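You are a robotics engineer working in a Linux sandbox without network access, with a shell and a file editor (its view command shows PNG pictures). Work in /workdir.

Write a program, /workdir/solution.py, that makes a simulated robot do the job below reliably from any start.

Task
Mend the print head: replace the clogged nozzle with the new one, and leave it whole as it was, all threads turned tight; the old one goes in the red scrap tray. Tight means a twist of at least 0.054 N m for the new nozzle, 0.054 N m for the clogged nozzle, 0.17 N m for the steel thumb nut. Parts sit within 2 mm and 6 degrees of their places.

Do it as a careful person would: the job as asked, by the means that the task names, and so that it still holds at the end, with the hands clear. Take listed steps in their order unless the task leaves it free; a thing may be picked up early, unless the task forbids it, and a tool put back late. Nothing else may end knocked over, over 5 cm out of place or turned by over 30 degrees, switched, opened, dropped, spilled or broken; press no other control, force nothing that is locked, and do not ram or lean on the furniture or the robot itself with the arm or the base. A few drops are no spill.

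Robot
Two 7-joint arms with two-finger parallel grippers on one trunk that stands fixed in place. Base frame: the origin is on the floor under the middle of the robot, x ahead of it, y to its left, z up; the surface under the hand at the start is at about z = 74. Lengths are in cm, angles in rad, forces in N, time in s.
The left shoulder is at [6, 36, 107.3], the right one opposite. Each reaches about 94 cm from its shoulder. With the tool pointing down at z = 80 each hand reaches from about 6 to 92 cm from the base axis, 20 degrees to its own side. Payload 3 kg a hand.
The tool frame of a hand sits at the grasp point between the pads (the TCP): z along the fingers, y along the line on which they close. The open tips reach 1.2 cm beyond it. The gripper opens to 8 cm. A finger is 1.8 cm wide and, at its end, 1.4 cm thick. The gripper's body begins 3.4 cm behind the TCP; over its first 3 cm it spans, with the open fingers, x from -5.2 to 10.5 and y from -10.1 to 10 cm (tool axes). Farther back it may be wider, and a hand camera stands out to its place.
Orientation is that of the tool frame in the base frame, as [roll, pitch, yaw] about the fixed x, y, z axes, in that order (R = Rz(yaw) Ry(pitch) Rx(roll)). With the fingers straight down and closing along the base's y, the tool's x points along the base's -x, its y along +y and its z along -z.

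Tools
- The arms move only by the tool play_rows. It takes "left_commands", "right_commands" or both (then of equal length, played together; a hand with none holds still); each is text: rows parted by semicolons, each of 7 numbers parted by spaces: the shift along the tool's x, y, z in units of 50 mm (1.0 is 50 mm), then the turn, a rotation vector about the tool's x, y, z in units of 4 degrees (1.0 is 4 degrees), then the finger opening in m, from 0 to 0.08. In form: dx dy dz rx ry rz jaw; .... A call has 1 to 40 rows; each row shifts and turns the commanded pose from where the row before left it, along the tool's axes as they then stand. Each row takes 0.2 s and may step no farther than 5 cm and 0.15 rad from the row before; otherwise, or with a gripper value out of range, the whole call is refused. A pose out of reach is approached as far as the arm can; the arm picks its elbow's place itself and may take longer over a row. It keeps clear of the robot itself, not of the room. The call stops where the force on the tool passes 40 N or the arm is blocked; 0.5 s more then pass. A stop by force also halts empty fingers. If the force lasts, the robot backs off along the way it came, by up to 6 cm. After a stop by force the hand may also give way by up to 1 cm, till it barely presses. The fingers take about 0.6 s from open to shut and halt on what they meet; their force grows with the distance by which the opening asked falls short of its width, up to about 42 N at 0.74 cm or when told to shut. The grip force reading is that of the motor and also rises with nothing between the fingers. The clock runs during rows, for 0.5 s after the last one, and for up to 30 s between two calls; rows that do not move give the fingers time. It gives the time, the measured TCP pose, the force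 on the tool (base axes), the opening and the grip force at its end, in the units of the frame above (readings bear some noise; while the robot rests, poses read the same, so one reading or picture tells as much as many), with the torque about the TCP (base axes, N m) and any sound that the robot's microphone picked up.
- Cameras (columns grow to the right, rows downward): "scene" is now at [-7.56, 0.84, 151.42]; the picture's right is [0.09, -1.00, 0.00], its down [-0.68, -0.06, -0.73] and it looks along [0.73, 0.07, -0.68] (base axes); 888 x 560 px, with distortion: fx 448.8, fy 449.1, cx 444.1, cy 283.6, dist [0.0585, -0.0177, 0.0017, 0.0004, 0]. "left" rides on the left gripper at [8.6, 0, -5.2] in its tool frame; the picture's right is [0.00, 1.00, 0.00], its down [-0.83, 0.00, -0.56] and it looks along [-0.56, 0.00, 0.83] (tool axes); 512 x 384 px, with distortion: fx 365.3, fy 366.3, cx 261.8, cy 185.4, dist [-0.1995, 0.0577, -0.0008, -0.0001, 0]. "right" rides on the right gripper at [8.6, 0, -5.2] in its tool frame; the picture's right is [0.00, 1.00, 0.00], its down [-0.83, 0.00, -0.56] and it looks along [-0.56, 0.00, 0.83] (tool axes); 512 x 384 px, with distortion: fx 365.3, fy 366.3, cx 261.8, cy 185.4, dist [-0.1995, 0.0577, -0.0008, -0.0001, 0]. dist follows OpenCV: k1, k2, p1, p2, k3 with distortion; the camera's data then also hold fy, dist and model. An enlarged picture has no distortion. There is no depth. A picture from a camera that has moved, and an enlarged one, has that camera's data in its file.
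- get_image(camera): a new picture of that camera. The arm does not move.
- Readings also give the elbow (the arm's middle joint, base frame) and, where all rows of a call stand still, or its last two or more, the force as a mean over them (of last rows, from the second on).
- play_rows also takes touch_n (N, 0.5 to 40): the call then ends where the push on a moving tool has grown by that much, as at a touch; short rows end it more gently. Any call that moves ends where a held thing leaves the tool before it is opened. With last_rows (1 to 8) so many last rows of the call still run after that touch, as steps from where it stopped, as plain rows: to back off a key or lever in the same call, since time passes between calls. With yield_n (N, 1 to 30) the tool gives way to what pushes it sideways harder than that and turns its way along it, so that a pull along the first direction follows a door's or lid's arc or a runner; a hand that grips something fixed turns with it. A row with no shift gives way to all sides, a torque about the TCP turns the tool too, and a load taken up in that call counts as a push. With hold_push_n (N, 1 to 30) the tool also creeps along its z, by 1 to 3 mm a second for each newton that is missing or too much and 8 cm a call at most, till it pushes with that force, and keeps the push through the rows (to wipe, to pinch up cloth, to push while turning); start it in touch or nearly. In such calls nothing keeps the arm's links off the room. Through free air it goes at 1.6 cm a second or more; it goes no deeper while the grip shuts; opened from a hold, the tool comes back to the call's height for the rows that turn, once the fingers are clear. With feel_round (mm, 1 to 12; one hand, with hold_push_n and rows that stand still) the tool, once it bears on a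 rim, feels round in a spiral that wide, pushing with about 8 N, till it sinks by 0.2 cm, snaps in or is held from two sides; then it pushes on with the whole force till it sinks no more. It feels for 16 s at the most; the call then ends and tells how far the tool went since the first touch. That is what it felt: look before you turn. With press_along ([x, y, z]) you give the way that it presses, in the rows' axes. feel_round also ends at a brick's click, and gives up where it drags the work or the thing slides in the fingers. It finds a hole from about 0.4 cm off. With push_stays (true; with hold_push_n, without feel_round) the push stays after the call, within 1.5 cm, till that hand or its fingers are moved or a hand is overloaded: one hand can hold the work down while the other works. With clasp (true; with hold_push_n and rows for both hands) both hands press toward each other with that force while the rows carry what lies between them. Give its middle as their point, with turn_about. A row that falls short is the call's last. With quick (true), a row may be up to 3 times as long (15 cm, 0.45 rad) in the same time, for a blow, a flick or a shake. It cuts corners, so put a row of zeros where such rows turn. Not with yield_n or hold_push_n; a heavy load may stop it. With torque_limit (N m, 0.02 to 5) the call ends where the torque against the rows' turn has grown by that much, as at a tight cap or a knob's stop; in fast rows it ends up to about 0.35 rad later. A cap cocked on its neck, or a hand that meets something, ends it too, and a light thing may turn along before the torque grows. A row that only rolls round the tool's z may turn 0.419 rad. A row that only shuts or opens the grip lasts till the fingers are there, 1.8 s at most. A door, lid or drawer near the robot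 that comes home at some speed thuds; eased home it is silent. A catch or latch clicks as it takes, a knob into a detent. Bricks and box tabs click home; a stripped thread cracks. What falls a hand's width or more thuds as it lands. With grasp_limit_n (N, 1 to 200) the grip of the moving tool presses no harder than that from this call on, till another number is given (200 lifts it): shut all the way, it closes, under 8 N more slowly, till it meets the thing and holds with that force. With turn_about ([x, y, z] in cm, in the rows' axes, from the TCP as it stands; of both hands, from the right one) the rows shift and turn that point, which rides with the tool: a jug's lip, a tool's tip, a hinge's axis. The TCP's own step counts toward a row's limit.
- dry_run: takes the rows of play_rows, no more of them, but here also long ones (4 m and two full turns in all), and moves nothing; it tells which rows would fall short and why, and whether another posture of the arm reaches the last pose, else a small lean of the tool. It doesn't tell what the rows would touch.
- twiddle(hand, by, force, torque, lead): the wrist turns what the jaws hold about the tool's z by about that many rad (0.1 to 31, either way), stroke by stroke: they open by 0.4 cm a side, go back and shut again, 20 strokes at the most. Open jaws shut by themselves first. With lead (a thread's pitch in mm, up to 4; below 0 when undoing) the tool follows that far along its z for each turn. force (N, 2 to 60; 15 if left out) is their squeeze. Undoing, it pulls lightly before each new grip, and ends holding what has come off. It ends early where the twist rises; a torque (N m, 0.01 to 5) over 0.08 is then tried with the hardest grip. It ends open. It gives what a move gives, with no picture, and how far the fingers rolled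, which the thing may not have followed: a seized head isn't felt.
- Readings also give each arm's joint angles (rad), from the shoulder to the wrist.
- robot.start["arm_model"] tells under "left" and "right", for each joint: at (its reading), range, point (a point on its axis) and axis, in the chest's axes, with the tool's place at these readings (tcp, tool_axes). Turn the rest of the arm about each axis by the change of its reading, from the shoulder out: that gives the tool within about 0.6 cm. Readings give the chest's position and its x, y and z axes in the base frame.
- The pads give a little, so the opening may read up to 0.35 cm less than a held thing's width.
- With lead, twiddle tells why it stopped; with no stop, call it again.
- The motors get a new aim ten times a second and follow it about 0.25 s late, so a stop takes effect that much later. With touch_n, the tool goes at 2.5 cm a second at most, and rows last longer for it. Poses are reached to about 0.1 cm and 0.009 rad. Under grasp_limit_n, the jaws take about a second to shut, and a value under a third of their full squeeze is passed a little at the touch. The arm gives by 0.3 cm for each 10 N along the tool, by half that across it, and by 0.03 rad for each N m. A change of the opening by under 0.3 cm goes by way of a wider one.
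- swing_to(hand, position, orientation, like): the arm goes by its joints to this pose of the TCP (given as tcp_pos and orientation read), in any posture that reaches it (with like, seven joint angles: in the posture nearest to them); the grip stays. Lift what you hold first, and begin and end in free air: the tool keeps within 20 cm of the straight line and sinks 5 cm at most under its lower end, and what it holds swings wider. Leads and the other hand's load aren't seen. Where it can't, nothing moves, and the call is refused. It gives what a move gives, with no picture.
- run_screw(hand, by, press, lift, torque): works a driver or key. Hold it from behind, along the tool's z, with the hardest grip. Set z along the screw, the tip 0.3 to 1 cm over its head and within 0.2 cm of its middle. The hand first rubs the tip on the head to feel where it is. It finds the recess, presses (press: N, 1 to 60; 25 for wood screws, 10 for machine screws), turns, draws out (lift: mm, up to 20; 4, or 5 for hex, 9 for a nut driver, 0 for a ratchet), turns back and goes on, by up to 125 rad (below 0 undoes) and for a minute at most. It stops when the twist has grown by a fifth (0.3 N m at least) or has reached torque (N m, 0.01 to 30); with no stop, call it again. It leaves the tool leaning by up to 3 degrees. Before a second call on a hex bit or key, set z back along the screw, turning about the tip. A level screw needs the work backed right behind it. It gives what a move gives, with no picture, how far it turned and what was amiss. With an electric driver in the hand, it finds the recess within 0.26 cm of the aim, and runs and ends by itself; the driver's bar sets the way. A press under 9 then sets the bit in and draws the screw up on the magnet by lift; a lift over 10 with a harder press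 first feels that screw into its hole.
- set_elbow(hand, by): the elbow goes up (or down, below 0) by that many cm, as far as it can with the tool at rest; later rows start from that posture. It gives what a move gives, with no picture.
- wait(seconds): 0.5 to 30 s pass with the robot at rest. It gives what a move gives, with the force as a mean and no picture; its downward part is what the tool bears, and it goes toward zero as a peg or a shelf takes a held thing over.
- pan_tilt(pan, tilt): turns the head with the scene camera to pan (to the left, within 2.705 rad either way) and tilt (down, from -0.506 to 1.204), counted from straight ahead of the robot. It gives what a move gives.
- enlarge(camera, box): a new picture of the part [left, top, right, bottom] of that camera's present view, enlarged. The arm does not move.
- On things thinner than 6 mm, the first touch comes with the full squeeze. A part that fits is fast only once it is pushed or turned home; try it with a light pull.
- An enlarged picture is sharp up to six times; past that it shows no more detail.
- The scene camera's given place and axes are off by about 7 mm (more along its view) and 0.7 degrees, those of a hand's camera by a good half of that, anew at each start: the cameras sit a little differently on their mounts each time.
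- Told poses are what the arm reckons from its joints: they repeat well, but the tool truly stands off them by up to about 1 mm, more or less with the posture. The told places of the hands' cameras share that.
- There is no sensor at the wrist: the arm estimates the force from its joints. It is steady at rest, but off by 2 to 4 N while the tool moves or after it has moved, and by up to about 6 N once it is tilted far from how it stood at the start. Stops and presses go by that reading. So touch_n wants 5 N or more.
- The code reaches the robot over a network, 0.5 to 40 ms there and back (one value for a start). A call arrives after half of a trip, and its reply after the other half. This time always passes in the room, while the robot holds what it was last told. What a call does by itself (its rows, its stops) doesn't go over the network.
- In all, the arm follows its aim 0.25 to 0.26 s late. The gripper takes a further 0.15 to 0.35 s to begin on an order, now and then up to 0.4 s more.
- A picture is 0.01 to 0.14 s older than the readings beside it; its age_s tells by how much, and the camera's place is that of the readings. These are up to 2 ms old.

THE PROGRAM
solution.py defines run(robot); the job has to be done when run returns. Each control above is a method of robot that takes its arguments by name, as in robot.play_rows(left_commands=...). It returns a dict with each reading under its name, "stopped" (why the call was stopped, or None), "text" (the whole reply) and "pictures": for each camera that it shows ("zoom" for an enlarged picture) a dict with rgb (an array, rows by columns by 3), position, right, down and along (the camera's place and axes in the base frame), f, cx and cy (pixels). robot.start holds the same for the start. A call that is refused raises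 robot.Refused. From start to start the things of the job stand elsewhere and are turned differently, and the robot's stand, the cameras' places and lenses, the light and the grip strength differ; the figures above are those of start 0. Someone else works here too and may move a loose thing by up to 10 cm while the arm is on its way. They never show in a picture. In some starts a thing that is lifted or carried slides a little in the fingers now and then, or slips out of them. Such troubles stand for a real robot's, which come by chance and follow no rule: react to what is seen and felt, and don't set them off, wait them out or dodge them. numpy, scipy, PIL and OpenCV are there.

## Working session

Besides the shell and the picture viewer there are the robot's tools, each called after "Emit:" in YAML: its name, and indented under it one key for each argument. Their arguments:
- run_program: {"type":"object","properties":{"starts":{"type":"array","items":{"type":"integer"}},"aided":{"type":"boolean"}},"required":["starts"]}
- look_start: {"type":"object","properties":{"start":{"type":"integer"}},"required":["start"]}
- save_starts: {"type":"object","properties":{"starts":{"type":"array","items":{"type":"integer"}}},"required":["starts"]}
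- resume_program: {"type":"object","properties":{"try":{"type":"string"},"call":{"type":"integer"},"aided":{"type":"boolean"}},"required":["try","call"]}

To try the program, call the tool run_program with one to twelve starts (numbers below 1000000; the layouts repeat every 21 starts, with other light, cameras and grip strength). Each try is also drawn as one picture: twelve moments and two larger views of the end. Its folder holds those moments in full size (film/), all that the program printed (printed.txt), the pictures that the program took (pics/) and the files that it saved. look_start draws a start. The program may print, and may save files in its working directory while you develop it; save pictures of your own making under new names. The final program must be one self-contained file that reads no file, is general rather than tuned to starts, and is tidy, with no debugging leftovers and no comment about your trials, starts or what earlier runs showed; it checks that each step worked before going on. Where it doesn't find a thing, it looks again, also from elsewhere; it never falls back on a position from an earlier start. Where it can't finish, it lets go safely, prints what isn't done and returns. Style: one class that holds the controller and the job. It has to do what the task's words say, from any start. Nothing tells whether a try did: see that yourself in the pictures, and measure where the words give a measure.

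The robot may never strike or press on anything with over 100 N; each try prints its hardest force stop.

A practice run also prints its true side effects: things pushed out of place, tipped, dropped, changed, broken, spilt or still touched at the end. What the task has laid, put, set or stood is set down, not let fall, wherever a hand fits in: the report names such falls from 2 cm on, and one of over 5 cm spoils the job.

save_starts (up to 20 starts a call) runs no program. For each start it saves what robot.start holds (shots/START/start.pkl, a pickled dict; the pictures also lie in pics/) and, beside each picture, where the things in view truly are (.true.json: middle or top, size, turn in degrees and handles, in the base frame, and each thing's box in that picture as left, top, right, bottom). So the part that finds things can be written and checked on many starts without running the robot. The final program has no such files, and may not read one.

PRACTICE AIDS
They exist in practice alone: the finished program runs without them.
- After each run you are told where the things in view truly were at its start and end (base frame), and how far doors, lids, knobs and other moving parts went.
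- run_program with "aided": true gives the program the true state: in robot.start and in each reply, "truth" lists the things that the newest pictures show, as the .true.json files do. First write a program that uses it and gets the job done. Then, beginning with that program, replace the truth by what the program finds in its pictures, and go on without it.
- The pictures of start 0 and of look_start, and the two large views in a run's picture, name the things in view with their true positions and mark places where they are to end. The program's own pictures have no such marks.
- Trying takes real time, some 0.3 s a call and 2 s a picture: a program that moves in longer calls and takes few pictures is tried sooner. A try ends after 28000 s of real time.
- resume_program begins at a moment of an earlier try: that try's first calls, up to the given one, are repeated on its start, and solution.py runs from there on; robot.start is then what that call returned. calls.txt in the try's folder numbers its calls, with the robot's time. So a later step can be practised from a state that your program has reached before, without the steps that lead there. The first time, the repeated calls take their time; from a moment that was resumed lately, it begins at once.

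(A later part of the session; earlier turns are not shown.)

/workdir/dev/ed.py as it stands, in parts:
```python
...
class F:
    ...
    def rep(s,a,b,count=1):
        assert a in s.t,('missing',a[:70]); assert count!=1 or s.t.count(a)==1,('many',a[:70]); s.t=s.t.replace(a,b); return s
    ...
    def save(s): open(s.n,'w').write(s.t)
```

```bash
cd /workdir && cat src/2_see.py
```

```text
    # ------------------------------------------------------------ seeing

    def look(self, camera, point=None, half=0.0):
        """An enlarged picture that reaches half cm to each side of the point; without a point, the whole view."""
        lens = self.lenses[camera]
        size = vec(*lens.rgb.shape[1::-1])
        centre, extent = size / 2, size / 2
        if point is not None:
            if camera in SIDE:
                lens.tool, lens.told = self.tool(camera)[1], compose(self.tool(camera), self.mounts[camera])
            corrected(lens, self.fixes[camera])
            extent = size / 2 * np.clip(half * pixels_per_cm(lens, point) / (size[0] / 2), 1 / 6, 1)
            centre = np.clip(project(lens, point), extent, size - extent)
        box = np.r_[np.maximum(centre - extent, 0), np.minimum(centre + extent, size)]
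        picture = list(self.robot.enlarge(camera=camera, box=box.round(1).tolist())['pictures'].values())[0]
        view = make_view(picture, self.tool(camera)[1] if camera in SIDE else np.eye(3), self.fixes[camera])
        if camera in SIDE:
            view.blockers = [(gripper(round(self.width(camera), 1)), self.tool(camera))]
        return view

    def in_sight(self, target, stations, without=None):
        """From which of the stations the hand's camera sees the point past the known things."""
        eyes = np.array([to_world(pose_of(station), self.mounts[self.hand][0]) for station in stations])
        return ~hidden(self.bodies(without), eyes, np.tile(target, (len(eyes), 1)))

    def face(self, target, bearings, away, pitch=0, roll=0, without=None):
        """Turns the hand's camera on a point, from one of the bearings (degrees); gives the one taken or None."""
        outward = heading(target - self.shoulder(self.hand))
        place, axes = self.mounts[self.hand]
        options = []
        for (rank, bearing), farther, back in product(enumerate(bearings), (0, 3, 6, 10), (0, 3, 6, 10, 15, 22)):
            angles = outward + bearing * DEG * SIDE[self.hand], pitch * DEG, roll * DEG
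            position = (target - attitude(*angles) @ (place + (away + farther) * axes[:, 2])
                        - back * turn(outward * UP)[:, 0])
            options.append((0.1 * (rank + farther + back), self.hand, station_at(position, *angles), bearing))
        seen = self.in_sight(target, [option[2] for option in options], without)
        plan = self.choose([(cost + 2 * (not clear), *rest) for (cost, *rest), clear in zip(options, seen)],
                           self.obstacles(self.width(), load=True))
        return plan.extra if plan and plan.cost < 5 and plan.gap > 0.5 and self.travel(plan.station) else None

    def scan(self, view, thing, upright_only=False):
        """Where the thing may be in this view: (score, pose), the best first."""
        view, bench = behind(view, self.bodies(thing)), self.head[0][2]
        ways, found = sum(stances(thing)[:1 if upright_only else None], []), []
        for pixel in seeds(view, thing, bench + thing.grip[2]):
            for level in self.levels(thing, view, pixel):
                spot = on_plane(view, pixel, level + 1.2)
                if (min(np.linalg.norm((spot - self.shoulder(hand))[:2]) for hand in SIDE) < 98
                        and self.charted_gap(spot[None])[0] > -4):
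                    poses = [(on_plane(view, pixel, level + height) - spin @ thing.grip, spin) for height, spin in ways]
                    found.append(search(view, thing, poses, 0.35 * thing.size))
        return sorted(found, key=lambda item: -item[0])

    def spot(self, camera, view, thing, upright_only=False):
        """Takes a closer picture of each likely place in the view, and gives the pose of the thing or None."""
        tried, best = [], (LIKELY, None)
        for score, pose in self.scan(view, thing, upright_only):
            centre = to_world(pose, thing.grip)
            if score < LIKELY / 3 or len(tried) == 5 or best[0] > SURE:
                break
            if all(np.linalg.norm(centre - other) > thing.size / 2 for other in tried):
                tried.append(centre)
                close = self.scan(self.look(camera, centre, 2 + 1.3 * thing.size), thing, upright_only)
                best = max([best] + close[:1], key=lambda item: item[0])
        return best[1]

    def find_head(self):
        for hand in SIDE:
            self.hand = hand
            self.rest()
        self.hand = None
        head, (pan, tilt) = assembly(self.mounted), self.now['head pan, tilt']
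        for swing in (0, 0.5, -0.5):
            if swing:
                self.now = self.robot.pan_tilt(pan=pan + swing, tilt=tilt)
                self.lenses['scene'] = make_view(self.robot.get_image(camera='scene')['pictures']['scene'])
            lens = self.lenses['scene']
            found = [pose for score, pose in self.scan(self.look('scene', on_plane(lens, lens.centre, BENCH), 70), head)
                     if score > 0.15]
            for pose in sorted(found, key=lambda pose: np.linalg.norm(pose[0][:2])):
                view = self.look('scene', pose[0], 48)
                score, pose = search(view, head, [spun(head, pose, a * DEG * UP) for a in range(-15, 16, 5)], 2)
                if score > 0.22:
                    self.head = fit([view], head, pose, (1, 1, 0, 0, 0, 0.2), reaches=(0.6, 0.3, 0.15))[1]
                    return view
        raise RuntimeError('the print head was not found')

    def survey(self):
        """Finds the head and the loose things, chooses the main hand and calibrates it."""
        view = self.find_head()
        self.draw_chart(view)
        for thing in (TRAY, NEW):
            pose = self.spot('scene', view, thing, upright_only=True)
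            if pose:
                self.lies[thing.name] = pose
        self.draw_chart(view)
        self.main = max(SIDE, key=lambda hand: min(self.spare_reach(hand, station_at(self.seat(part, 3)[0]))
                                                   for part in (NEW, NUT)))
        rough = self.head[0]
        self.calibrate(self.main)
        self.touch_head()
        shift = self.head[0] - rough
        self.fixes['scene'][:3] = shift
        self.lies = {name: (position + shift, axes) for name, (position, axes) in self.lies.items()}
        self.draw_chart(corrected(view, self.fixes['scene']))
        for thing in (TRAY, NEW):
            if thing.name not in self.lies:
                self.find(thing)
                self.draw_chart(view)

    def calibrate(self, hand):
        """Sees the head from many sides, and finds both its pose and the hand camera's error from that."""
        self.take_over(hand)
        self.set_jaw(4.0)
        head, views, poses = assembly(self.mounted), [], []
        for bearing, away, pitch, roll in ((0, 24, 0, 0), (-80, 15, -10, 0), (-40, 23, -15, 0), (20, 23, -15, -15),
                                           (50, 14, 0, 10), (100, 23, 0, 15), (160, 15, 15, -10), (185, 23, 30, 0)):
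            if not views:
                away = 24
            target = to_world(self.head, vec(0, -1, 5))
            if self.face(target + 4 * UP, [bearing], away - 4, pitch, roll) is None:
                continue
            view = self.look(hand, target, 9 if views else 14)
            score, pose = search(view, head, [spun(head, self.head, a * DEG * UP) for a in (0, -6, 6)], 3 if views else 6)
            share, pose = fit([view], head, pose, (1, 1, 1, 0.02, 0.02, 0.1), reaches=(0.6, 0.4, 0.2, 0.1))
            if score > 0.15 and share > 0.35:
                if not views and not self.calibrated:
                    self.head = np.r_[pose[0][:2], self.head[0][2]], turn(heading(pose[1][:, 0]) * UP)
                views.append(view)
                poses.append(pose)
        if len(views) < 4:
            raise RuntimeError('the print head could not be measured')
        self.fixes[hand], pose = adjust(views, head, poses, self.head, 0.02 if self.calibrated else 0.3)
        if not self.calibrated:
            self.head = pose
        self.calibrated.add(hand)

    def touch_head(self):
        """Touches the top of the nut to learn the height of the head better than pictures tell it."""
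        top = self.seat(NUT, NUT.solids[:, 7].max())[0]
        station = station_at(top + 1.2 * UP, self.stroke_middle(NUT))
        station[:3] -= turn(heading(top - self.shoulder(self.hand)) * UP)[:, 0] * 0.4
        self.set_jaw(0.3)
        self.travel(raised(station, 2))
        rise = self.lower(station, 5, 1.5)
        self.glide(raised(station, rise + 2))
        if abs(rise) > 1:
            raise RuntimeError('the thumb nut was not where it was seen')
        self.head = self.head[0] + rise * UP, self.head[1]
        self.fixes[self.hand][2] -= rise

    def check_head(self, view):
        """Corrects the head's place for the arm's present posture."""
        if self.held:
            view = behind(view, [(self.held.part, self.load_pose())])
        share, pose = fit([view], assembly(self.mounted), self.head, (0.05, 0.05, 0, 0, 0, 0.001), reaches=(0.2, 0.1, 0.06))
        if share > 0.3:
            self.head = pose

    def check_load(self, view):
        """Measures how the part sits between the fingers; tells whether it was seen there."""
        part, tool, pose = self.held.part, self.tool(), self.load_pose()
        freedom = 0.1, 0.03, 0.15, 0.01, 0.06, 0.02 * (part is DUCT)
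        best = fit([view], part, pose, freedom, tool[1], (0.15, 0.1, 0.06))
        for tilt, down in product((0, -10, 10), (0, 0.3, 0.6)) if best[0] < 0.75 else ():
            position, axes = spun(part, pose, tilt * DEG * tool[1][:, 1])
            other = fit([view], part, (position - down * UP, axes), freedom, tool[1], (0.25, 0.12, 0.06))
            best = other if other[0] > best[0] + 0.05 else best
        if best[0] > 0.45:
            self.held.pose = relative(tool, best[1])
        return best[0] > 0.45

    def seen_seated(self, part, rise=0.0):
        """Looks whether the part sits level in its seat, at about this rise."""
        pose = self.seat(part, rise)
        view = self.look(self.hand, to_world(pose, part.grip), 3 + 0.4 * part.size)
        share, seen = fit([behind(view, self.bodies(part))], part, pose, (0.02, 0.02, 0.2, 0.02, 0.02, 0))
        return share > 0.4 and abs(seen[0][2] - pose[0][2]) < 0.25 and seen[1][2, 2] > np.cos(5 * DEG)

    def close_look(self, thing, radius, share_wanted):
        """Looks at a loose thing where it is thought to be and corrects its pose; tells whether it is there."""
        pose = self.lies[thing.name]
        view = behind(self.look(self.hand, to_world(pose, thing.grip), radius + 1.5 + 0.6 * thing.size), self.bodies(thing))
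        is_round = thing.size < 5 and abs(pose[1][2, 2]) > 0.95
        poses = [spun(thing, pose, a * DEG * UP) for a in ((0,) if is_round else (0, -7, 7, -14, 14))]
        score, pose = search(view, thing, poses, radius)
        share, pose = fit([view], thing, pose, (0.3, 0.3, 0, 0, 0, 0 if is_round else 0.1))
        if score > LIKELY and share > share_wanted:
            self.lies[thing.name] = pose
            return True
        self.mislay(thing)
        return False

    def mislay(self, thing):
        self.missing[thing.name] = to_world(self.lies.pop(thing.name), thing.grip)

    def outlooks(self, last):
        """Yields (camera, view): over the last place, from the head, and then from all round the print head."""
        for bearings in ((0, 40, -40), (150, 110, 180)):
            if self.face(last, bearings, 24, 10) is not None:
                yield self.hand, self.look(self.hand)
        self.rest()
        yield 'scene', self.look('scene', self.head[0], 48)
        for x, y in ((-12, -24), (8, -24), (8, -8), (-12, -8), (-12, 8), (8, 8), (8, 24), (-12, 24)):
            if self.face(to_world(self.head, vec(x, y, 0)), (120, 150, 90, 180), 27, 25) is not None:
                yield self.hand, self.look(self.hand)

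    def find(self, thing):
        """Looks for a thing that is not where it was, and learns how it rests."""
        last = self.missing.pop(thing.name, self.head[0])
        last = np.r_[last[:2], self.head[0][2] + 2]
        if thing is not TRAY and np.linalg.norm((last - self.seat(thing)[0])[:2]) < 3:
            if self.examine(thing, self.seat(thing, thing.turns * thing.lead)):
                return
        for camera, view in self.outlooks(last):
            pose = self.spot(camera, view, thing)
            if pose and thing is TRAY:
                self.lies[thing.name] = pose
                return
            if pose and self.examine(thing, pose):
                return
        raise RuntimeError('the %s was not found' % thing.name)

    def examine(self, part, rough):
        """Sees a part from two sides to tell which way up it is; tells whether it is there at all."""
        centre, views, bearings = to_world(rough, part.grip), [], (20, 60, -20, 100, -60, 140, 180)
        for _ in range(2):
            bearing = self.face(centre, bearings, 15 + 0.4 * part.size)
            if bearing is None:
                return False
            views.append(behind(self.look(self.hand, centre, 3 + 0.5 * part.size), self.bodies()))
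            bearings = sorted(bearings, key=lambda other: abs(abs(other - bearing) - 100))[:3]
        share, pose = best_stance(views, part, rough)
        if share > 0.5:
            self.lies[part.name] = pose
        return share > 0.5
```

```bash
cd /workdir && cat src/3_job.py
```

```text
    # ------------------------------------------------------------ handling

    def seat(self, part, rise=0.0):
        return to_world(self.head, part.seat + rise * UP), self.head[1]

    def grasps(self, part, pose, hands, attitudes, holds):
        """Options for choose: each attitude with each hold, which shifts the part across and out of the fingers."""
        centre, options = to_world(pose, part.grip), []
        seen = self.in_sight(centre, [station_at(centre + 4.5 * UP, *angles) for angles in attitudes], part)
        for (yaw, pitch, roll), clear in zip(attitudes, seen):
            axes = attitude(yaw, pitch, roll)
            upright = upright_pitch(pose[1][:, 2] @ axes)
            cost = 0.2 * abs(pitch) + 0.3 * (abs(roll) > 0.01) + 2.5 * abs(roll) + 2 * (not clear)
            cost += sum(3 * max(0, 1 - angle_between(axes, miss) / 0.6) for miss in self.misses)
            if part is not OLD:
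                cost += (0.6 * (abs(upright) > 0.05) + 0.7 * abs(upright)
                         + 5 * abs(upright - np.clip(upright, *vec(*part.span) * DEG)))
            for hand, (aside, out) in product(hands, holds):
                station = station_at(centre - axes @ vec(aside, 0, part.depth + out), yaw, pitch, roll)
                options.append((cost + 0.1 * self.unwound(hand, centre, yaw)[1] + abs(aside) + 2 * out
                                + 2.5 * (hand != self.main), hand, station, None))
        return options

    def plan_grasp(self, part, near=None):
        """The best way to take a loose part: a coarse search, unless a plan is at hand, and a fine one round it."""
        pose, obstacles = self.lies[part.name], self.obstacles(part.opening, part)
        yaws = grip_yaws(part, pose)
        if near is None:
            attitudes = list(product(yaws, np.arange(-30, 51, 10) * DEG, np.arange(-20, 21, 10) * DEG))
            near = self.choose(self.grasps(part, pose, SIDE, attitudes, [(0, 0), (0.4, 0.25), (-0.4, 0.25)]), obstacles)
        if near is None:
            return None
        yaw, pitch, roll = near.station[3:]
        steps = vec(0, -5, 5) * DEG
        yaws = yaw + steps if len(yaws) > 2 else [min(yaws, key=lambda other: abs(wrap(other - yaw)))]
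        attitudes = list(product(yaws, pitch + steps, np.clip(roll + steps, -20 * DEG, 20 * DEG)))
        holds = list(product((0, 0.4, -0.4), (0, 0.25)))
        plan = self.choose(self.grasps(part, pose, [near.hand], attitudes, holds), obstacles)
        return plan if plan and plan.gap > 0 else None

    def placings(self, point, pitch, yaws, resting=True):
        """Options for choose that bring the held part to rest on a point, or else its grip point there."""
        part, pose = self.held.part, self.held.pose
        centre = to_world(pose, part.grip)
        if resting:
            point = point - UP * ((to_world(pose, wire(part, 0.3)) - centre) @ attitude(0, pitch)[2]).min()
        now = self.station()[3]
        return [(0.1 * abs(self.unwound(self.hand, point, yaw)[0] - now), self.hand,
                 station_at(point - attitude(yaw, pitch) @ centre, yaw, pitch), None) for yaw in yaws]

    def close_on(self, part, pose):
        """Shuts the fingers on a part that rests in this pose; tells whether they hold it."""
        self.set_jaw(0.0, part.squeeze)
        if abs(self.width() - part.width) > 0.25:
            return False
        self.held = Record(part=part, pose=squared(part, relative(self.tool(), pose)))
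        self.lies.pop(part.name, None)
        return True

    def let_go(self):
        """Opens the fingers and leaves upward; gives the pose in which the part was left."""
        part, pose, self.held = self.held.part, self.load_pose(), None
        self.set_jaw(part.opening)
        self.glide(raised(self.station(), 3.5), 0.75)
        return pose

    def pick_up(self, part):
        """Takes a loose part from wherever it is; tells whether the hand holds it."""
        share_wanted, plan = 0.6, None
        if part.name not in self.lies:
            self.set_jaw(4.0)
            self.find(part)
            share_wanted = 0.35
        for height, radius in ((8, 2.5), (3.5, 0.8)):
            plan = self.plan_grasp(part, plan)
            if plan is None:
                raise RuntimeError('there is no room to take the %s' % part.name)
            if plan.hand not in self.calibrated:
                self.calibrate(plan.hand)
            self.take_over(plan.hand)
            self.set_jaw(part.opening)
            before = self.lies[part.name]
            if not self.travel(raised(plan.station, height)):
                return self.miss(part, plan.station)
            if not self.close_look(part, radius, share_wanted):
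                return self.miss(part, plan.station) if share_wanted < 0.5 else False
        pose = self.lies[part.name]
        station = plan.station + station_at(to_world(pose, part.grip) - to_world(before, part.grip),
                                            Rotation.from_matrix(pose[1] @ before[1].T).as_rotvec()[2])
        self.settle(raised(station, 3.5), 0.05)
        if self.lower(station, 7) < 0.15:
            self.settle(station)
            if self.close_on(part, pose):
                self.misses = []
                self.glide(raised(station, 3.5), 0.5)
                return bool(self.held)
        return self.miss(part, station)

    def miss(self, part, station):
        """Backs off after a grasp that failed, and notes to try another."""
        self.misses.append(attitude(*station[3:]))
        self.set_jaw(part.opening)
        self.glide(raised(self.station(), 4), 1.0)
        if part.name in self.lies:
            self.mislay(part)
        return False

    def lower_load(self, station):
        """Carries the part over a station and lowers it; gives how far above the station it touched, or None."""
        if self.travel(raised(station, 1.5)) and self.held:
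            left = self.lower(station, 5, 1.0)
            if self.held and left > -0.8:
                return left
        self.glide(raised(self.station(), 2), 1.0)
        return None

    def free_spots(self, part):
        """Pairs of (cost, point) for the pieces of bare bench round the head that have room for the part."""
        spots = to_world(self.head, np.moveaxis(np.mgrid[-32:32:0.5, -32:32:0.5, 0:1][..., 0], 0, -1))
        bare = np.pad(sample(self.chart.view, self.chart.bare, spots, 0), 1)
        margins = 0.5 * cv2.distanceTransform(np.uint8(bare), cv2.DIST_L2, 5)[1:-1, 1:-1] - part.size / 2
        spots, margins = spots[::4, ::4].reshape(-1, 3), margins[::4, ::4].ravel()
        gaps = np.min([distance(thing.solids, to_local(pose, spots)) for thing, pose in self.bodies()], 0) - part.size / 2
        costs = (0.12 * np.linalg.norm(spots - self.head[0], axis=1) + 0.03 * np.linalg.norm(spots, axis=1)
                 + 0.4 * np.maximum(0, 5 - margins) + 0.6 * np.maximum(0, 6 - gaps))
        return [(costs[k], spots[k]) for k in costs.argsort() if margins[k] > 0.5 and gaps[k] > 2]

    def park(self):
        """Sets the held part on free bench, as nearly upright as the hand can; tells whether it stands there."""
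        part = self.held.part
        upright = upright_pitch(self.held.pose[1][:, 2])
        pitches = [upright] + list(np.clip(upright, *vec(*part.span) * DEG) * vec(1, 0.85, 0.7))
        options = [(cost + more + 6 * abs(pitch - upright), *rest) for cost, spot in self.free_spots(part)[:60]
                   for pitch in pitches if -0.9 < pitch < 1.45 for more, *rest in self.placings(spot, pitch, YAWS)]
        plan = self.choose(options, self.obstacles(part.opening))
        if plan is None or plan.gap < 0:
            raise RuntimeError('there is no room to put the %s down' % part.name)
        left = self.lower_load(plan.station)
        if left is None:
            return False
        sure = abs(self.width() - part.width) < 0.3 and abs(left) < 0.5 and abs(plan.station[4] - upright) < 0.1
        position, axes = self.let_go()
        self.lies[part.name] = np.r_[position[:2], self.head[0][2]], turn(heading(axes[:, 0]) * UP)
        if not sure:
            self.mislay(part)
        return sure

    def approach_seat(self, part, station):
        """Brings the open fingers round a mounted part, by way of a look at the head."""
        self.take_over(self.main)
        self.set_jaw(part.opening)
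        for _ in range(3):
            self.travel(raised(station, 3.5))
            before = self.head[0]
            self.check_head(self.look(self.hand, self.seat(part)[0], 6))
            station = station + station_at(self.head[0] - before)
            self.settle(raised(station, 3.5), 0.06)
            if self.lower(station, 7) < 0.15:
                self.settle(station)
                return station
        raise RuntimeError('the fingers do not get round the %s' % part.name)

    def pull_off(self, part):
        attitudes = [(yaw, 0, 0) for yaw in grip_yaws(part, self.seat(part))]
        plan = self.choose(self.grasps(part, self.seat(part), [self.main], attitudes, [(0, 0)]),
                           self.obstacles(part.opening, part))
        if plan is None:
            raise RuntimeError('the %s is out of reach' % part.name)
        station = self.approach_seat(part, plan.station)
        if not self.close_on(part, self.seat(part)):
            raise RuntimeError('the %s could not be gripped' % part.name)
        self.mounted.remove(part)
        self.glide(raised(station, part.entry + 1.5), 0.3)

    # ------------------------------------------------------------ threads

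    def stroke_middle(self, part):
        """The yaw halfway through a stroke: the fingers pass the duct's ring, and the wrist stays in its range."""
        centre = self.seat(part)[0]
        across = [self.unwound(self.main, centre, heading(self.head[1][:, 0]) + a * DEG) for a in (90, -90)]
        return min(across, key=lambda item: item[1])[0]

    def stroke_start(self, part, sense, rise):
        centre = to_world(self.seat(part, rise), part.grip) + self.felt
        return station_at(centre + part.depth * UP, self.stroke_middle(part) - sense * part.stroke / 2)

    def stroke(self, part, sense, rise, press=0.0):
        """Grips the part and turns it one stroke; sense 1 undoes. How it drags the hand tells where its axis is."""
        start = self.stroke_start(part, sense, rise)
        self.believe_reading()
        pressed = [raised(start, -press)] if press else []
        end = raised(start, -press) + station_at(0 * UP, sense * part.stroke)
        way = [start, start] + pressed + between(raised(start, -press), end, 1, 0.41)
        if self.play(way, [part.opening] + [0.0] * (len(way) - 1), grasp_limit_n=part.wrench):
            drag = np.eye(3) - np.outer(attitude(end[3])[:, 0], attitude(start[3])[:, 0])
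            self.felt += 0.4 * np.clip(np.linalg.solve(drag, self.tool()[0] - end[:3]), -0.1, 0.1) * [1, 1, 0]
        return abs(self.width() - part.width) < 0.25

    def wind_back(self, part, sense):
        here = self.station()
        ends = [station_at(here[:3], yaw) for yaw in (here[3], self.stroke_start(part, sense, 0)[3])]
        self.play([here] + between(*ends, 1, 0.41), part.opening)

    def follows(self):
        """Pulls lightly, and tells whether the part in the fingers comes along."""
        here, low = self.station(), self.tool()[0][2]
        for pull in (0.2, 0.45):
            self.glide(raised(here, pull), 0.1)
            if self.tool()[0][2] - low < pull - 0.13:
                self.glide(here, 0.15)
                return False
        return True

    def unscrew(self, part):
        thread, step = part.turns * part.lead, part.lead * part.stroke / (2 * np.pi)
        self.approach_seat(part, self.stroke_start(part, 1, 0))
        for count in range(int(2 * thread / step)):
            if not self.stroke(part, 1, min(count * step, thread)):
                raise RuntimeError('the fingers lost the %s' % part.name)
            if (count + 1.5) * step > thread:
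                carried = squared(part, relative(self.tool(), self.seat(part, thread)))
                if self.follows():
                    self.mounted.remove(part)
                    self.held = Record(part=part, pose=carried)
                    self.glide(raised(self.station(), part.entry + 1), 0.3)
                    return
            self.wind_back(part, 1)
        raise RuntimeError('the %s does not come off' % part.name)

    def tighten(self, part):
        """Turns the part home till its teeth are seen to stay while the fingers slip; tells whether they do."""
        thread, step = part.turns * part.lead, part.lead * part.stroke / (2 * np.pi)
        self.approach_seat(part, self.stroke_start(part, -1, thread))
        before, still = None, 0
        for count in range(int(2 * thread / step)):
            gripped = self.stroke(part, -1, max(thread - count * step, 0), 0.06 if count < 4 else 0)
            self.wind_back(part, -1)
            if gripped and (count + 4) * step >= thread:
                view = self.look(self.hand, to_world(self.seat(part), part.grip), 2.5)
                teeth = knurl(view, part, fit([view], part, self.seat(part), (0.1, 0.1, 0, 0, 0, 0))[1])
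                still = still + 1 if before is not None and abs(np.angle(teeth / before)) < 1 else 0
                before = teeth
            if not gripped or still >= 2 and (count - 1) * step >= thread:
                break
        self.glide(raised(self.station(), 3.5), 1.0)
        return still >= 2 and self.seen_seated(part)

    # ------------------------------------------------------------ the job

    def seatings(self, rise, yaws):
        """Options for choose that hold the part upright over its seat."""
        part, axes = self.held.part, self.held.pose[1]
        pitch = upright_pitch(axes[:, 2])
        if part is DUCT:
            yaws = [heading(self.head[1][:, 0]) - heading(attitude(0, pitch) @ axes[:, 0])]
        return self.placings(to_world(self.seat(part, rise), part.grip), pitch, yaws, resting=False)

    def set_in(self):
        """Lowers the held part into its seat and lets it go; tells whether it went in."""
        part = self.held.part
        thread, over = part.turns * part.lead, part.entry + 0.5
        plan = self.choose(self.seatings(thread + 0.5 * (part is NEW), YAWS), self.obstacles(part.opening))
        if not plan or plan.gap < 0.05 or not part.span[0] - 6 < plan.station[4] / DEG < part.span[1] + 6:
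            return False
        yaw = plan.station[3]
        for nudge in (0, 0, 0.2, -0.2, 0.4, -0.4):
            if not self.held or not self.travel(self.seating(over, yaw)) or not self.held:
                return False
            view = self.look(self.hand, self.seat(part, over)[0], 3.5 + 0.4 * part.size)
            if abs(self.width() - part.width) > 0.3 or not self.check_load(view):
                return False
            self.check_head(view)
            above, station = (self.seating(rise, yaw) + station_at(nudge * turn(yaw * UP)[:, 0])
                              for rise in (over - 0.2, thread))
            self.glide(above, 1.0)
            self.settle(above, 0.04)
            if self.held and self.lower(station, 7 if part is COVER else 5, 0.4) < part.slack and self.held:
                self.lies[part.name] = self.let_go()
                if self.seen_seated(part, thread):
                    del self.lies[part.name]
                    self.mounted.append(part)
                    return True
                self.mislay(part)
                return False
            self.glide(raised(above, 0.4), 0.5)
        return False

    def seating(self, rise, yaw):
        station = self.seatings(rise, [yaw])[0][2]
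        station[3] = self.unwound(self.hand, station[:3], station[3])[0]
        return station

    def scrap(self):
        """Lays the held part in the tray; tells whether it is there."""
        part = self.held.part
        upright = upright_pitch(self.held.pose[1][:, 2])
        for _ in range(4):
            if TRAY.name not in self.lies:
                self.find(TRAY)
            if not self.held:
                return False
            before = self.lies[TRAY.name][0]
            plan = self.choose([(cost + 2 * abs(np.cos(pitch - upright)) + 0.3 * abs(pitch - 0.4), *rest)
                                for pitch in vec(-25, 0, 25, 35) * DEG
                                for cost, *rest in self.placings(before + 0.4 * UP, pitch, YAWS)], self.obstacles(part.opening))
            if plan is None or plan.gap < 0:
                raise RuntimeError('the scrap tray is out of reach')
            if self.travel(raised(plan.station, 4)) and self.close_look(TRAY, 3, 0.3) and self.held:
                left = self.lower_load(plan.station + station_at(self.lies[TRAY.name][0] - before))
                if left is not None and left < 1.2:
                    self.let_go()
                    return True
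        return False

    def take_off(self, part):
        if part.lead:
            self.unscrew(part)
        else:
            self.pull_off(part)
        for _ in range(ATTEMPTS):
            if not self.held:
                self.set_jaw(4.0)
                self.find(part)
                if self.put_away(part):
                    return
            if (self.held or self.pick_up(part)) and (self.scrap() if part is OLD else self.park()):
                return
        raise RuntimeError('the %s could not be put away' % part.name)

    def put_away(self, part):
        """Whether a part that has slipped may stay where it is: the clogged nozzle in the tray, others off the head."""
        centre = to_world(self.lies[part.name], part.grip)
        if part is OLD:
            return TRAY.name in self.lies and (np.abs(to_local(self.lies[TRAY.name], centre)) < (4, 5, 2)).all()
        return distance(FRAME.solids, to_local(self.head, centre)) > part.size / 2

    def put_on(self, part):
        for _ in range(ATTEMPTS):
            if (self.held or self.pick_up(part)) and self.set_in():
                if not part.lead or self.tighten(part):
                    return
                self.unscrew(part)
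            elif self.held:
                self.park()
        raise RuntimeError('the %s does not go into its seat' % part.name)

    def steps(self):
        return ([('survey the bench', self.survey)]
                + [('take off the ' + part.name, partial(self.take_off, part)) for part in (NUT, DUCT, COVER, OLD)]
                + [('put on the ' + part.name, partial(self.put_on, part)) for part in (NEW, COVER, DUCT, NUT)]
                + [('clear the hands', self.rest)])

    def give_up(self):
        """Sets down what the hand holds, and takes the hand out of the way."""
        if self.hand is None:
            return
        self.aim[self.hand] = self.tool()
        for _ in range(2):
            if self.held:
                self.park()
        if not self.held:
            self.set_jaw(min(self.width() + 1, 8.0))
            self.glide(raised(self.station(), 4), 1.0)
            self.rest()

    def work(self):
        steps = self.steps()
        for done, (_, step) in enumerate(steps):
            try:
                step()
            except (RuntimeError, self.robot.Refused) as trouble:
                print('Stopped: %s. Not done: %s.' % (trouble, '; '.join(name for name, _ in steps[done:])))
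                with suppress(RuntimeError, self.robot.Refused):
                    self.give_up()
                return
        print('The nozzle is changed and the print head is together again.')


def run(robot):
    Repair(robot).work()
```

```bash
cd /workdir && cat dev/hook.py dev/build.py dev/lg.sh dev/ed.py lab/lib.py; nproc; free -g
```

```text
# ================= dev harness =================
import pickle as _pk, time as _t, traceback as _tb, base64 as _b64, zlib as _z, sys as _sys
np.set_printoptions(precision=2, suppress=True, linewidth=200)
_log = open('log.txt', 'w')
def L(*a):
    print(*a, file=_log); _log.flush()
def _short(x):
    if not x: return ''
    return 'TOUCH' if 'as much as was as' in x else 'SLIP' if 'left the tool' in x else x[:200]
class Proxy:
    def __init__(s, robot, n0=0):
        s.__dict__.update(r=robot, n=n0, truth={}, t=0, job=None)
    def __getattr__(s, name):
        f = getattr(s.r, name)
        if name in ('start', 'Refused'): return f
        def g(**kw):
            o = f(**kw); s.n += 1; s.t = o.get('time', s.t)
            if 'truth' in o and o.get('pictures'):
                s.truth = {}
                for t in o['truth']:
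                    if 'centre' in t or 'top' in t: s.truth[t['name']] = t
            if name == 'play_rows':
                h = 'left' if 'left_commands' in kw else 'right'
                odd = {k: v for k, v in o.items() if k in ('heard',) or 'reach' in k}
                if o['stopped'] or odd or VERBOSE:
                    L('   #%d t%.0f' % (s.n, s.t), _sys._getframe(2).f_code.co_name, _sys._getframe(3).f_code.co_name, o[h+'_tcp_pos'], 'F', o[h+'_wrist_force'], 'w', o[h+'_gripper_width'], 'T', o[h+'_torque'][2], _short(o['stopped']), str(odd)[:400] if odd else '')
            return o
        return g
_TN = {'thumb nut': 'steel thumb nut', 'heater cover': 'silicone heater cover', 'scrap tray': 'red scrap tray'}
def _tru(job, thing):
    t = job.robot.truth.get(_TN.get(thing.name, thing.name))
    return t and (t.get('centre', t.get('top')), t.get('yaw'), t.get('tilt'))
def _est(thing, pose):
    c = to_world(pose, vec(0.45, -0.8, 1) if thing is DUCT else thing.solids[:, 7].max() / 2 * UP)
    return '%s yaw %.0f tilt %.1f' % (c, heading(pose[1][:, 0]) / DEG - 90, np.arccos(np.clip(pose[1][2, 2], -1, 1)) / DEG)
_search, _fit, _knurl = search, fit, knurl
_J = []
def search(view, thing, poses, radius):
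    r = _search(view, thing, poses, radius); who = _sys._getframe(1).f_code.co_name
    if who not in ('scan', 'best_stance'): L('      search', who, thing.name, '%.2f' % r[0])
    return r
def fit(views, thing, pose, *a, **k):
    r = _fit(views, thing, pose, *a, **k); job = _J[0]; who = _sys._getframe(1).f_code.co_name
    if who in ('best_stance', '<listcomp>'): return r
    L('      fit', who, thing.name, 'v%s' % getattr(views[-1], 'id', '?'), '%.2f' % r[0], 'moved', to_world(r[1], thing.grip) - to_world(pose, thing.grip),
      _est(thing, r[1]), 'TRUE', _tru(job, thing))
    _pk.dump((thing, pose, r[1], a, k, views[-1].pose, views[-1].blockers), open('fit_%s_%s.pkl' % (getattr(views[-1], 'id', 'x'), thing.name.split()[0]), 'wb'))
    return r
_best = best_stance
def best_stance(views, part, rough):
    r = _best(views, part, rough); L('      stance', part.name, [v.id for v in views], '%.2f' % r[0], _est(part, r[1]), 'axis', r[1][1][:, 2], 'TRUE', _tru(_J[0], part))
    _pk.dump((part.name, rough, [v.id for v in views], [v.blockers for v in views]), open('stance_%d.pkl' % views[-1].id, 'wb')); return r
def knurl(view, part, pose):
    r = _knurl(view, part, pose); L('      knurl %.3f %.0f' % (abs(r), np.angle(r) / DEG)); return r
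class Dev(Repair):
    def look(s, camera, point=None, half=0.0):
        v = Repair.look(s, camera, point, half); v.id = s.robot.n
        _pk.dump(dict(jpg=cv2.imencode('.png', v.rgb[..., ::-1])[1], told=v.told, tool=v.tool, f=v.f, centre=v.centre, fix=s.fixes[camera].copy(), camera=camera,
                      blockers=v.blockers, truth=s.robot.truth, head=s.head, mounted=[p.name for p in s.mounted], lies=dict(s.lies), held=s.held,
                      who=_sys._getframe(1).f_code.co_name, now={k: x for k, x in s.now.items() if k not in ('pictures', 'truth', 'text')}), open('view_%d.pkl' % v.id, 'wb'))
        return v
    def scan(s, view, thing, *a, **k):
        r = Repair.scan(s, view, thing, *a, **k)
        L('      scan', thing.name, 'v%s' % view.id, len(r), ['%.2f %s' % (sc, _est(thing, p)) for sc, p in r[:3]], 'TRUE', _tru(s, thing)); return r
    def choose(s, options, obstacles):
        t = _t.time(); r = Repair.choose(s, options, obstacles)
        L('    choose', _sys._getframe(1).f_code.co_name, len(options), r and '%s %s yaw %.0f pitch %.0f roll %.0f cost %.2f room %s spare %.1f' % (r.hand, r.station[:3], r.station[3] / DEG, r.station[4] / DEG, r.station[5] / DEG, r.cost, np.array(s.room(r.station, obstacles)), s.spare_reach(r.hand, r.station)), '%.1fs' % (_t.time() - t)); return r
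def _trace(name):
    def f(s, *a, **k):
        L('  >', name, '#%d t%.0f' % (s.robot.n, s.robot.t), *[x.name for x in a if hasattr(x, 'name')])
        r = getattr(Repair, name)(s, *a, **k)
        if name == 'calibrate' or name == 'touch_head': L('    fix', s.fixes[s.hand][:3], s.fixes[s.hand][3:] / DEG, 'head', s.head[0], '%.2f' % (heading(s.head[1][:, 0]) / DEG))
        if isinstance(r, (bool, np.bool_, float)): L('  <', name, r)
        return r
    setattr(Dev, name, f)
for _n in 'calibrate touch_head find examine miss pick_up park set_in scrap unscrew tighten pull_off follows lower let_go close_on seen_seated put_away'.split():
    if hasattr(Repair, _n): _trace(_n)
def _events():
    x = open('log.txt').read()
    print({k: x.count(v) for k, v in dict(drops='DROPPED', finds='> find', misses='> miss', parks='> park', setins='> set_in', reach='out of reach').items() if v in x})
def _dropped(s):
    r = Repair.dropped(s)
    if r: L('  DROPPED', '#%d' % s.robot.n, s.missing)
    return r
Dev.dropped = _dropped
def _state(job):
    d = {k: v for k, v in vars(job).items() if k != 'robot'}
    d['mounted'] = [p.name for p in job.mounted]; d['now'] = None
    return d
def run(robot):
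    px = Proxy(robot, RESUME[2] if RESUME else 0); t0 = _t.time()
    if RESUME:
        job = Dev.__new__(Dev); vars(job).update(_pk.loads(_z.decompress(_b64.b64decode(RESUME[0])))); job.robot = px; job.now = robot.start
        job.mounted = [THINGS[n] for n in job.mounted]
    else: job = Dev(px)
    _J[:] = [job]
    for i, (name, step) in enumerate(job.steps()):
        if RESUME and i < RESUME[1]: continue
        if i >= UNTIL: break
        L('==', i, name, '#%d t%.0f real %.0f' % (px.n, px.t, _t.time() - t0))
        _pk.dump((px.n, _state(job)), open('state_%d.pkl' % i, 'wb'))
        try: step()
        except Exception as e:
            L(_tb.format_exc()); print('FAILED', name, '#%d' % px.n, repr(e)[:150]); _events(); job.give_up(); return
    if EXTRA: EXTRA(job)
    _events(); print('done #%d t%.0f real %.0f' % (px.n, px.t, _t.time() - t0))
"""build.py [final] | [until=N] [verbose] [resume=runs/xxx:step] [extra=file]"""
import sys,glob,pickle,zlib,base64
a=dict(x.split('=') if '=' in x else (x,1) for x in sys.argv[1:])
src=''.join(open(f).read() for f in sorted(glob.glob('/workdir/src/[0-9]_*.py')))
if 'final' not in a:
    res=None
    if 'resume' in a:
        d,i=a['resume'].split(':'); n,st=pickle.load(open(f'/workdir/{d}/state_{i}.pkl','rb'))
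        for v in list(st['lenses'].values())+([st['chart'].view] if st['chart'] else []):
            for k in('masks','hsv','tone'): vars(v).pop(k,None)
            v.rgb=v.rgb*0
        res=(base64.b64encode(zlib.compress(pickle.dumps(st))).decode(),int(i),n); print('resume at call',n)
    src+=f"\nRESUME={res!r}\nUNTIL={a.get('until',99)}\nVERBOSE={'verbose' in a}\nEXTRA=None\n"+open('/workdir/dev/hook.py').read()
    if 'extra' in a: src+=open(a['extra']).read()
open('/workdir/solution.py','w').write(src); compile(src,'s','exec')
#!/bin/bash
# lg.sh dir [from-step-regex]
grep -v "glide settle\|set_jaw\|wind_back\|> lower\|> let_go\|> close_on\|glide let_go" /workdir/runs/$1/log.txt | sed -n "/^== ${2:-}/,\$p" | sed 's/stopped in row [0-9]* ([a-z]* hand): the force on the tool changed.*a /TOUCH /; s/  */ /g; s/print head/head/; s/TRUE None//' | cut -c1-${3:-190}
import re
class F:
    def __init__(s,n): s.n='/workdir/src/'+n; s.t=open(s.n).read()
    def rep(s,a,b,count=1):
        assert a in s.t,('missing',a[:70]); assert count!=1 or s.t.count(a)==1,('many',a[:70]); s.t=s.t.replace(a,b); return s
    def fn(s,name,new):
        """replace a whole def"""
        m=re.search(r'^( *)def %s\('%name,s.t,re.M); assert m,name
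        ind=m.group(1); e=re.search(r'\n\n+(?= {0,%d}\S)'%len(ind),s.t[m.end():])
        end=m.end()+e.start() if e else len(s.t.rstrip('\n'))
        s.t=s.t[:m.start()]+new.strip('\n')+s.t[end:]; return s
    def save(s): open(s.n,'w').write(s.t)
import pickle,time,sys
exec(open('/workdir/src/0_head.py').read())
np.set_printoptions(precision=2,suppress=True,linewidth=160)
def load(f): return pickle.load(open(f,'rb'))
def draw(v,thing,pose,im=None,s=2,col=(0,255,0),step=.12):
    if im is None: im=cv2.resize(np.ascontiguousarray(v.rgb[...,::-1]),None,fx=s,fy=s,interpolation=cv2.INTER_CUBIC)
    P,T=visible_edges(v,thing,pose,step)
    for u in project(v,to_world(pose,P)):
        if np.abs(u).max()<5000: cv2.circle(im,tuple(np.round(((u+.5)*s-.5)*16).astype(int)),12,col,-1,cv2.LINE_AA,4)
    return im
def sheet(ims,cols,out='/workdir/tmp/m.png'):
    h=max(i.shape[0] for i in ims); w=max(i.shape[1] for i in ims)
    W=np.zeros((h*((len(ims)+cols-1)//cols),w*cols,3),np.uint8)
    for k,i in enumerate(ims): W[k//cols*h:k//cols*h+i.shape[0],k%cols*w:k%cols*w+i.shape[1]]=i
    cv2.imwrite(out,W)
def tr(T,n):
    for t in T:
        if n in t['name'] and ('centre' in t or 'top' in t): return t
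import glob
def V(path):
    d=load(path); rgb=cv2.imdecode(d['jpg'],1)[...,::-1].copy()
    v=Record(rgb=rgb,tone=cv2.GaussianBlur(np.sqrt(rgb.astype(np.float32)),(0,0),1),tool=d['tool'],told=d['told'],f=d['f'],centre=d['centre'],blockers=d['blockers'],d=d)
    return corrected(v,d['fix'])
def job(run,step):
    g=globals()
    if 'Repair' not in g: exec(''.join(open(f).read() for f in sorted(glob.glob('/workdir/src/[1-9]_*.py'))),g)
    n,st=load(f'/workdir/runs/{run}/state_{step}.pkl'); j=Repair.__new__(Repair); vars(j).update(st); j.mounted=[THINGS[k] for k in j.mounted]
    j.now={'chest position':[0,0,107.3]}
    return j
def chartim(j,x0=55,x1=115,y0=-55,y1=45,s=10):
    X,Y=np.meshgrid(np.arange(x1,x0,-1/s),np.arange(y1,y0,-1/s),indexing='ij')
    h=j.heights(np.c_[X.ravel(),Y.ravel(),0*X.ravel()]).reshape(X.shape)
    im=cv2.applyColorMap(np.uint8(np.clip(h*16,0,255)),cv2.COLORMAP_TURBO)
    return im,lambda p:(int((y1-p[1])*s),int((x1-p[0])*s))
2
               total        used        free      shared  buff/cache   available
Mem:               3           0           3           0           0           3
Swap:              0           0           0
```

```bash
cd /workdir && python3 - <<'E'
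import sys; sys.path.insert(0,'dev')
from ed import F
F('2_see.py').rep("""            if not views:
                away = 24
""","").save()
E
python3 dev/build.py verbose && (python3 -m pyflakes solution.py 2>&1 | head -20); ls runs; ls runs/021_start2 | head -50
```

```text
python3.13: No module named pyflakes
003_start0
004_start0
006_start3
007_start3
008_start3
009_start3
010_start3
011_start3
012_start3
013_start3
014_start3
015_start3
016_start3
017_start3
018_start0
018_start1
018_start10
018_start12
018_start14
018_start16
018_start17
018_start19
018_start2
018_start20
018_start5
018_start7
019_start0
020_start0
021_start1
021_start10
021_start12
021_start14
021_start2
021_start20
021_start5
021_start7
022_start13
022_start18
022_start19
022_start3
calls.txt
film
film.png
fit_105_heater.pkl
fit_113_print.pkl
fit_139_scrap.pkl
fit_146_new.pkl
fit_149_new.pkl
fit_14_print.pkl
fit_159_new.pkl
fit_162_new.pkl
fit_16_print.pkl
fit_173_new.pkl
fit_176_new.pkl
fit_185_new.pkl
fit_188_new.pkl
fit_18_print.pkl
fit_197_new.pkl
fit_200_new.pkl
fit_209_new.pkl
fit_20_print.pkl
fit_212_new.pkl
fit_222_new.pkl
fit_225_new.pkl
fit_235_new.pkl
fit_238_new.pkl
fit_27_print.pkl
fit_4_print.pkl
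fit_83_print.pkl
fit_90_cooling.pkl
fit_98_print.pkl
log.txt
pics
printed.txt
solution.py
state_0.pkl
state_1.pkl
state_2.pkl
state_3.pkl
state_4.pkl
state_5.pkl
view_10.pkl
view_105.pkl
view_113.pkl
view_139.pkl
view_14.pkl
view_146.pkl
view_149.pkl
view_159.pkl
view_16.pkl
```

Emit:
run_program:
  starts: [2,7]
  aided: true

```text
start 2: the program ran to its end; ended at 646 s after 326 calls; force stops 0; side effects: none; picture: runs/023_start2/film.png
truly, at the start (base frame, cm): cooling duct middle [76.4, -9.8, 81.2], turned -90.0 degrees; new nozzle middle [92.1, -30.4, 76.0], turned -131.0 degrees; silicone heater cover middle [76.0, -9.0, 80.7], turned -90.0 degrees; steel thumb nut middle [76.0, -14.0, 81.5], turned -90.0 degrees; clogged nozzle middle [76.0, -9.0, 80.4], turned -90.0 degrees; red scrap tray top [77.0, 6.5, 74.4], turned -90.0 degrees; printed plant pot middle [65.0, -39.0, 76.4], turned -90.0 degrees; red scrap tray middle [77.0, 6.5, 75.2], turned -90.0 degrees; printed impeller middle [65.0, -48.0, 75.3], turned -70.0 degrees
truly, at the end (base frame, cm): cooling duct middle [76.5, -9.8, 81.2], turned -90.0 degrees; new nozzle middle [76.0, -9.0, 80.4], turned -135.0 degrees; silicone heater cover middle [76.0, -9.0, 80.7], turned -95.0 degrees; steel thumb nut middle [76.0, -14.0, 81.5], turned -60.0 degrees; clogged nozzle middle [76.7, 7.1, 75.1], turned 99.0 degrees; red scrap tray top [77.5, 6.6, 74.4], turned -90.0 degrees; printed plant pot middle [65.0, -39.0, 76.4], turned -90.0 degrees
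truly, parts that move: small shipping carton left bottom flap turns from 90 (shut) to 0 (open) degrees: 0 at the start, 0 to 0 on the way, 0 at the end; small shipping carton left wall turns from 90 (shut) to 0 (open) degrees: 2 at the start, 2 to 2 on the way, 2 at the end; small shipping carton left top flap turns from 90 (shut) to 0 (open) degrees: 0 at the start, 0 to 0 on the way, 0 at the end; small shipping carton front top flap turns from 90 (shut) to 0 (open) degrees: 0 at the start, 0 to 0 on the way, 0 at the end
{'parks': 3, 'setins': 4}
done #326 t646 real 847

start 7: the program ran to its end; ended at 938 s after 363 calls; force stops 0; side effects: none; picture: runs/023_start7/film.png
truly, at the start (base frame, cm): cooling duct middle [76.4, 10.2, 81.2], turned -90.0 degrees; new nozzle middle [87.4, 20.5, 76.0], turned -51.0 degrees; silicone heater cover middle [76.0, 11.0, 80.7], turned -90.0 degrees; steel thumb nut middle [76.0, 6.0, 81.5], turned -90.0 degrees; clogged nozzle middle [76.0, 11.0, 80.4], turned -90.0 degrees; red scrap tray top [77.0, 26.5, 74.4], turned -90.0 degrees; printed plant pot middle [65.0, -19.0, 76.4], turned -90.0 degrees; printed impeller middle [65.0, -28.0, 75.3], turned -70.0 degrees; red scrap tray middle [77.0, 26.5, 75.2], turned -90.0 degrees; shipping label middle [84.2, -24.3, 81.5], turned -45.0 degrees
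truly, at the end (base frame, cm): cooling duct middle [76.5, 10.2, 81.2], turned -89.0 degrees; new nozzle middle [76.0, 11.0, 80.4], turned -63.0 degrees; silicone heater cover middle [76.0, 11.0, 80.7], turned -81.0 degrees; steel thumb nut middle [65.7, 14.0, 75.1], turned -141.0 degrees; clogged nozzle middle [77.8, 26.8, 75.1], turned 150.0 degrees; red scrap tray top [77.0, 26.5, 74.4], turned -90.0 degrees; small shipping carton left bottom flap middle [64.5, -43.0, 74.8], turned to 0.0 degrees (shut 90.0, open 0.0); small shipping carton front bottom flap middle [64.1, -46.5, 74.2], turned to 0.0 degrees (shut 90.0, open 0.0)
truly, parts that move: small shipping carton left bottom flap turns from 90 (shut) to 0 (open) degrees: 0 at the start, 0 to 0 on the way, 0 at the end; small shipping carton front bottom flap turns from 90 (shut) to 0 (open) degrees: 0 at the start, 0 to 0 on the way, 0 at the end; small shipping carton left wall turns from 90 (shut) to 0 (open) degrees: 2 at the start, 2 to 2 on the way, 2 at the end
FAILED put on the thumb nut #359 RuntimeError('there is no room to take the thumb nut')
{'drops': 3, 'finds': 5, 'parks': 5, 'setins': 5}
```

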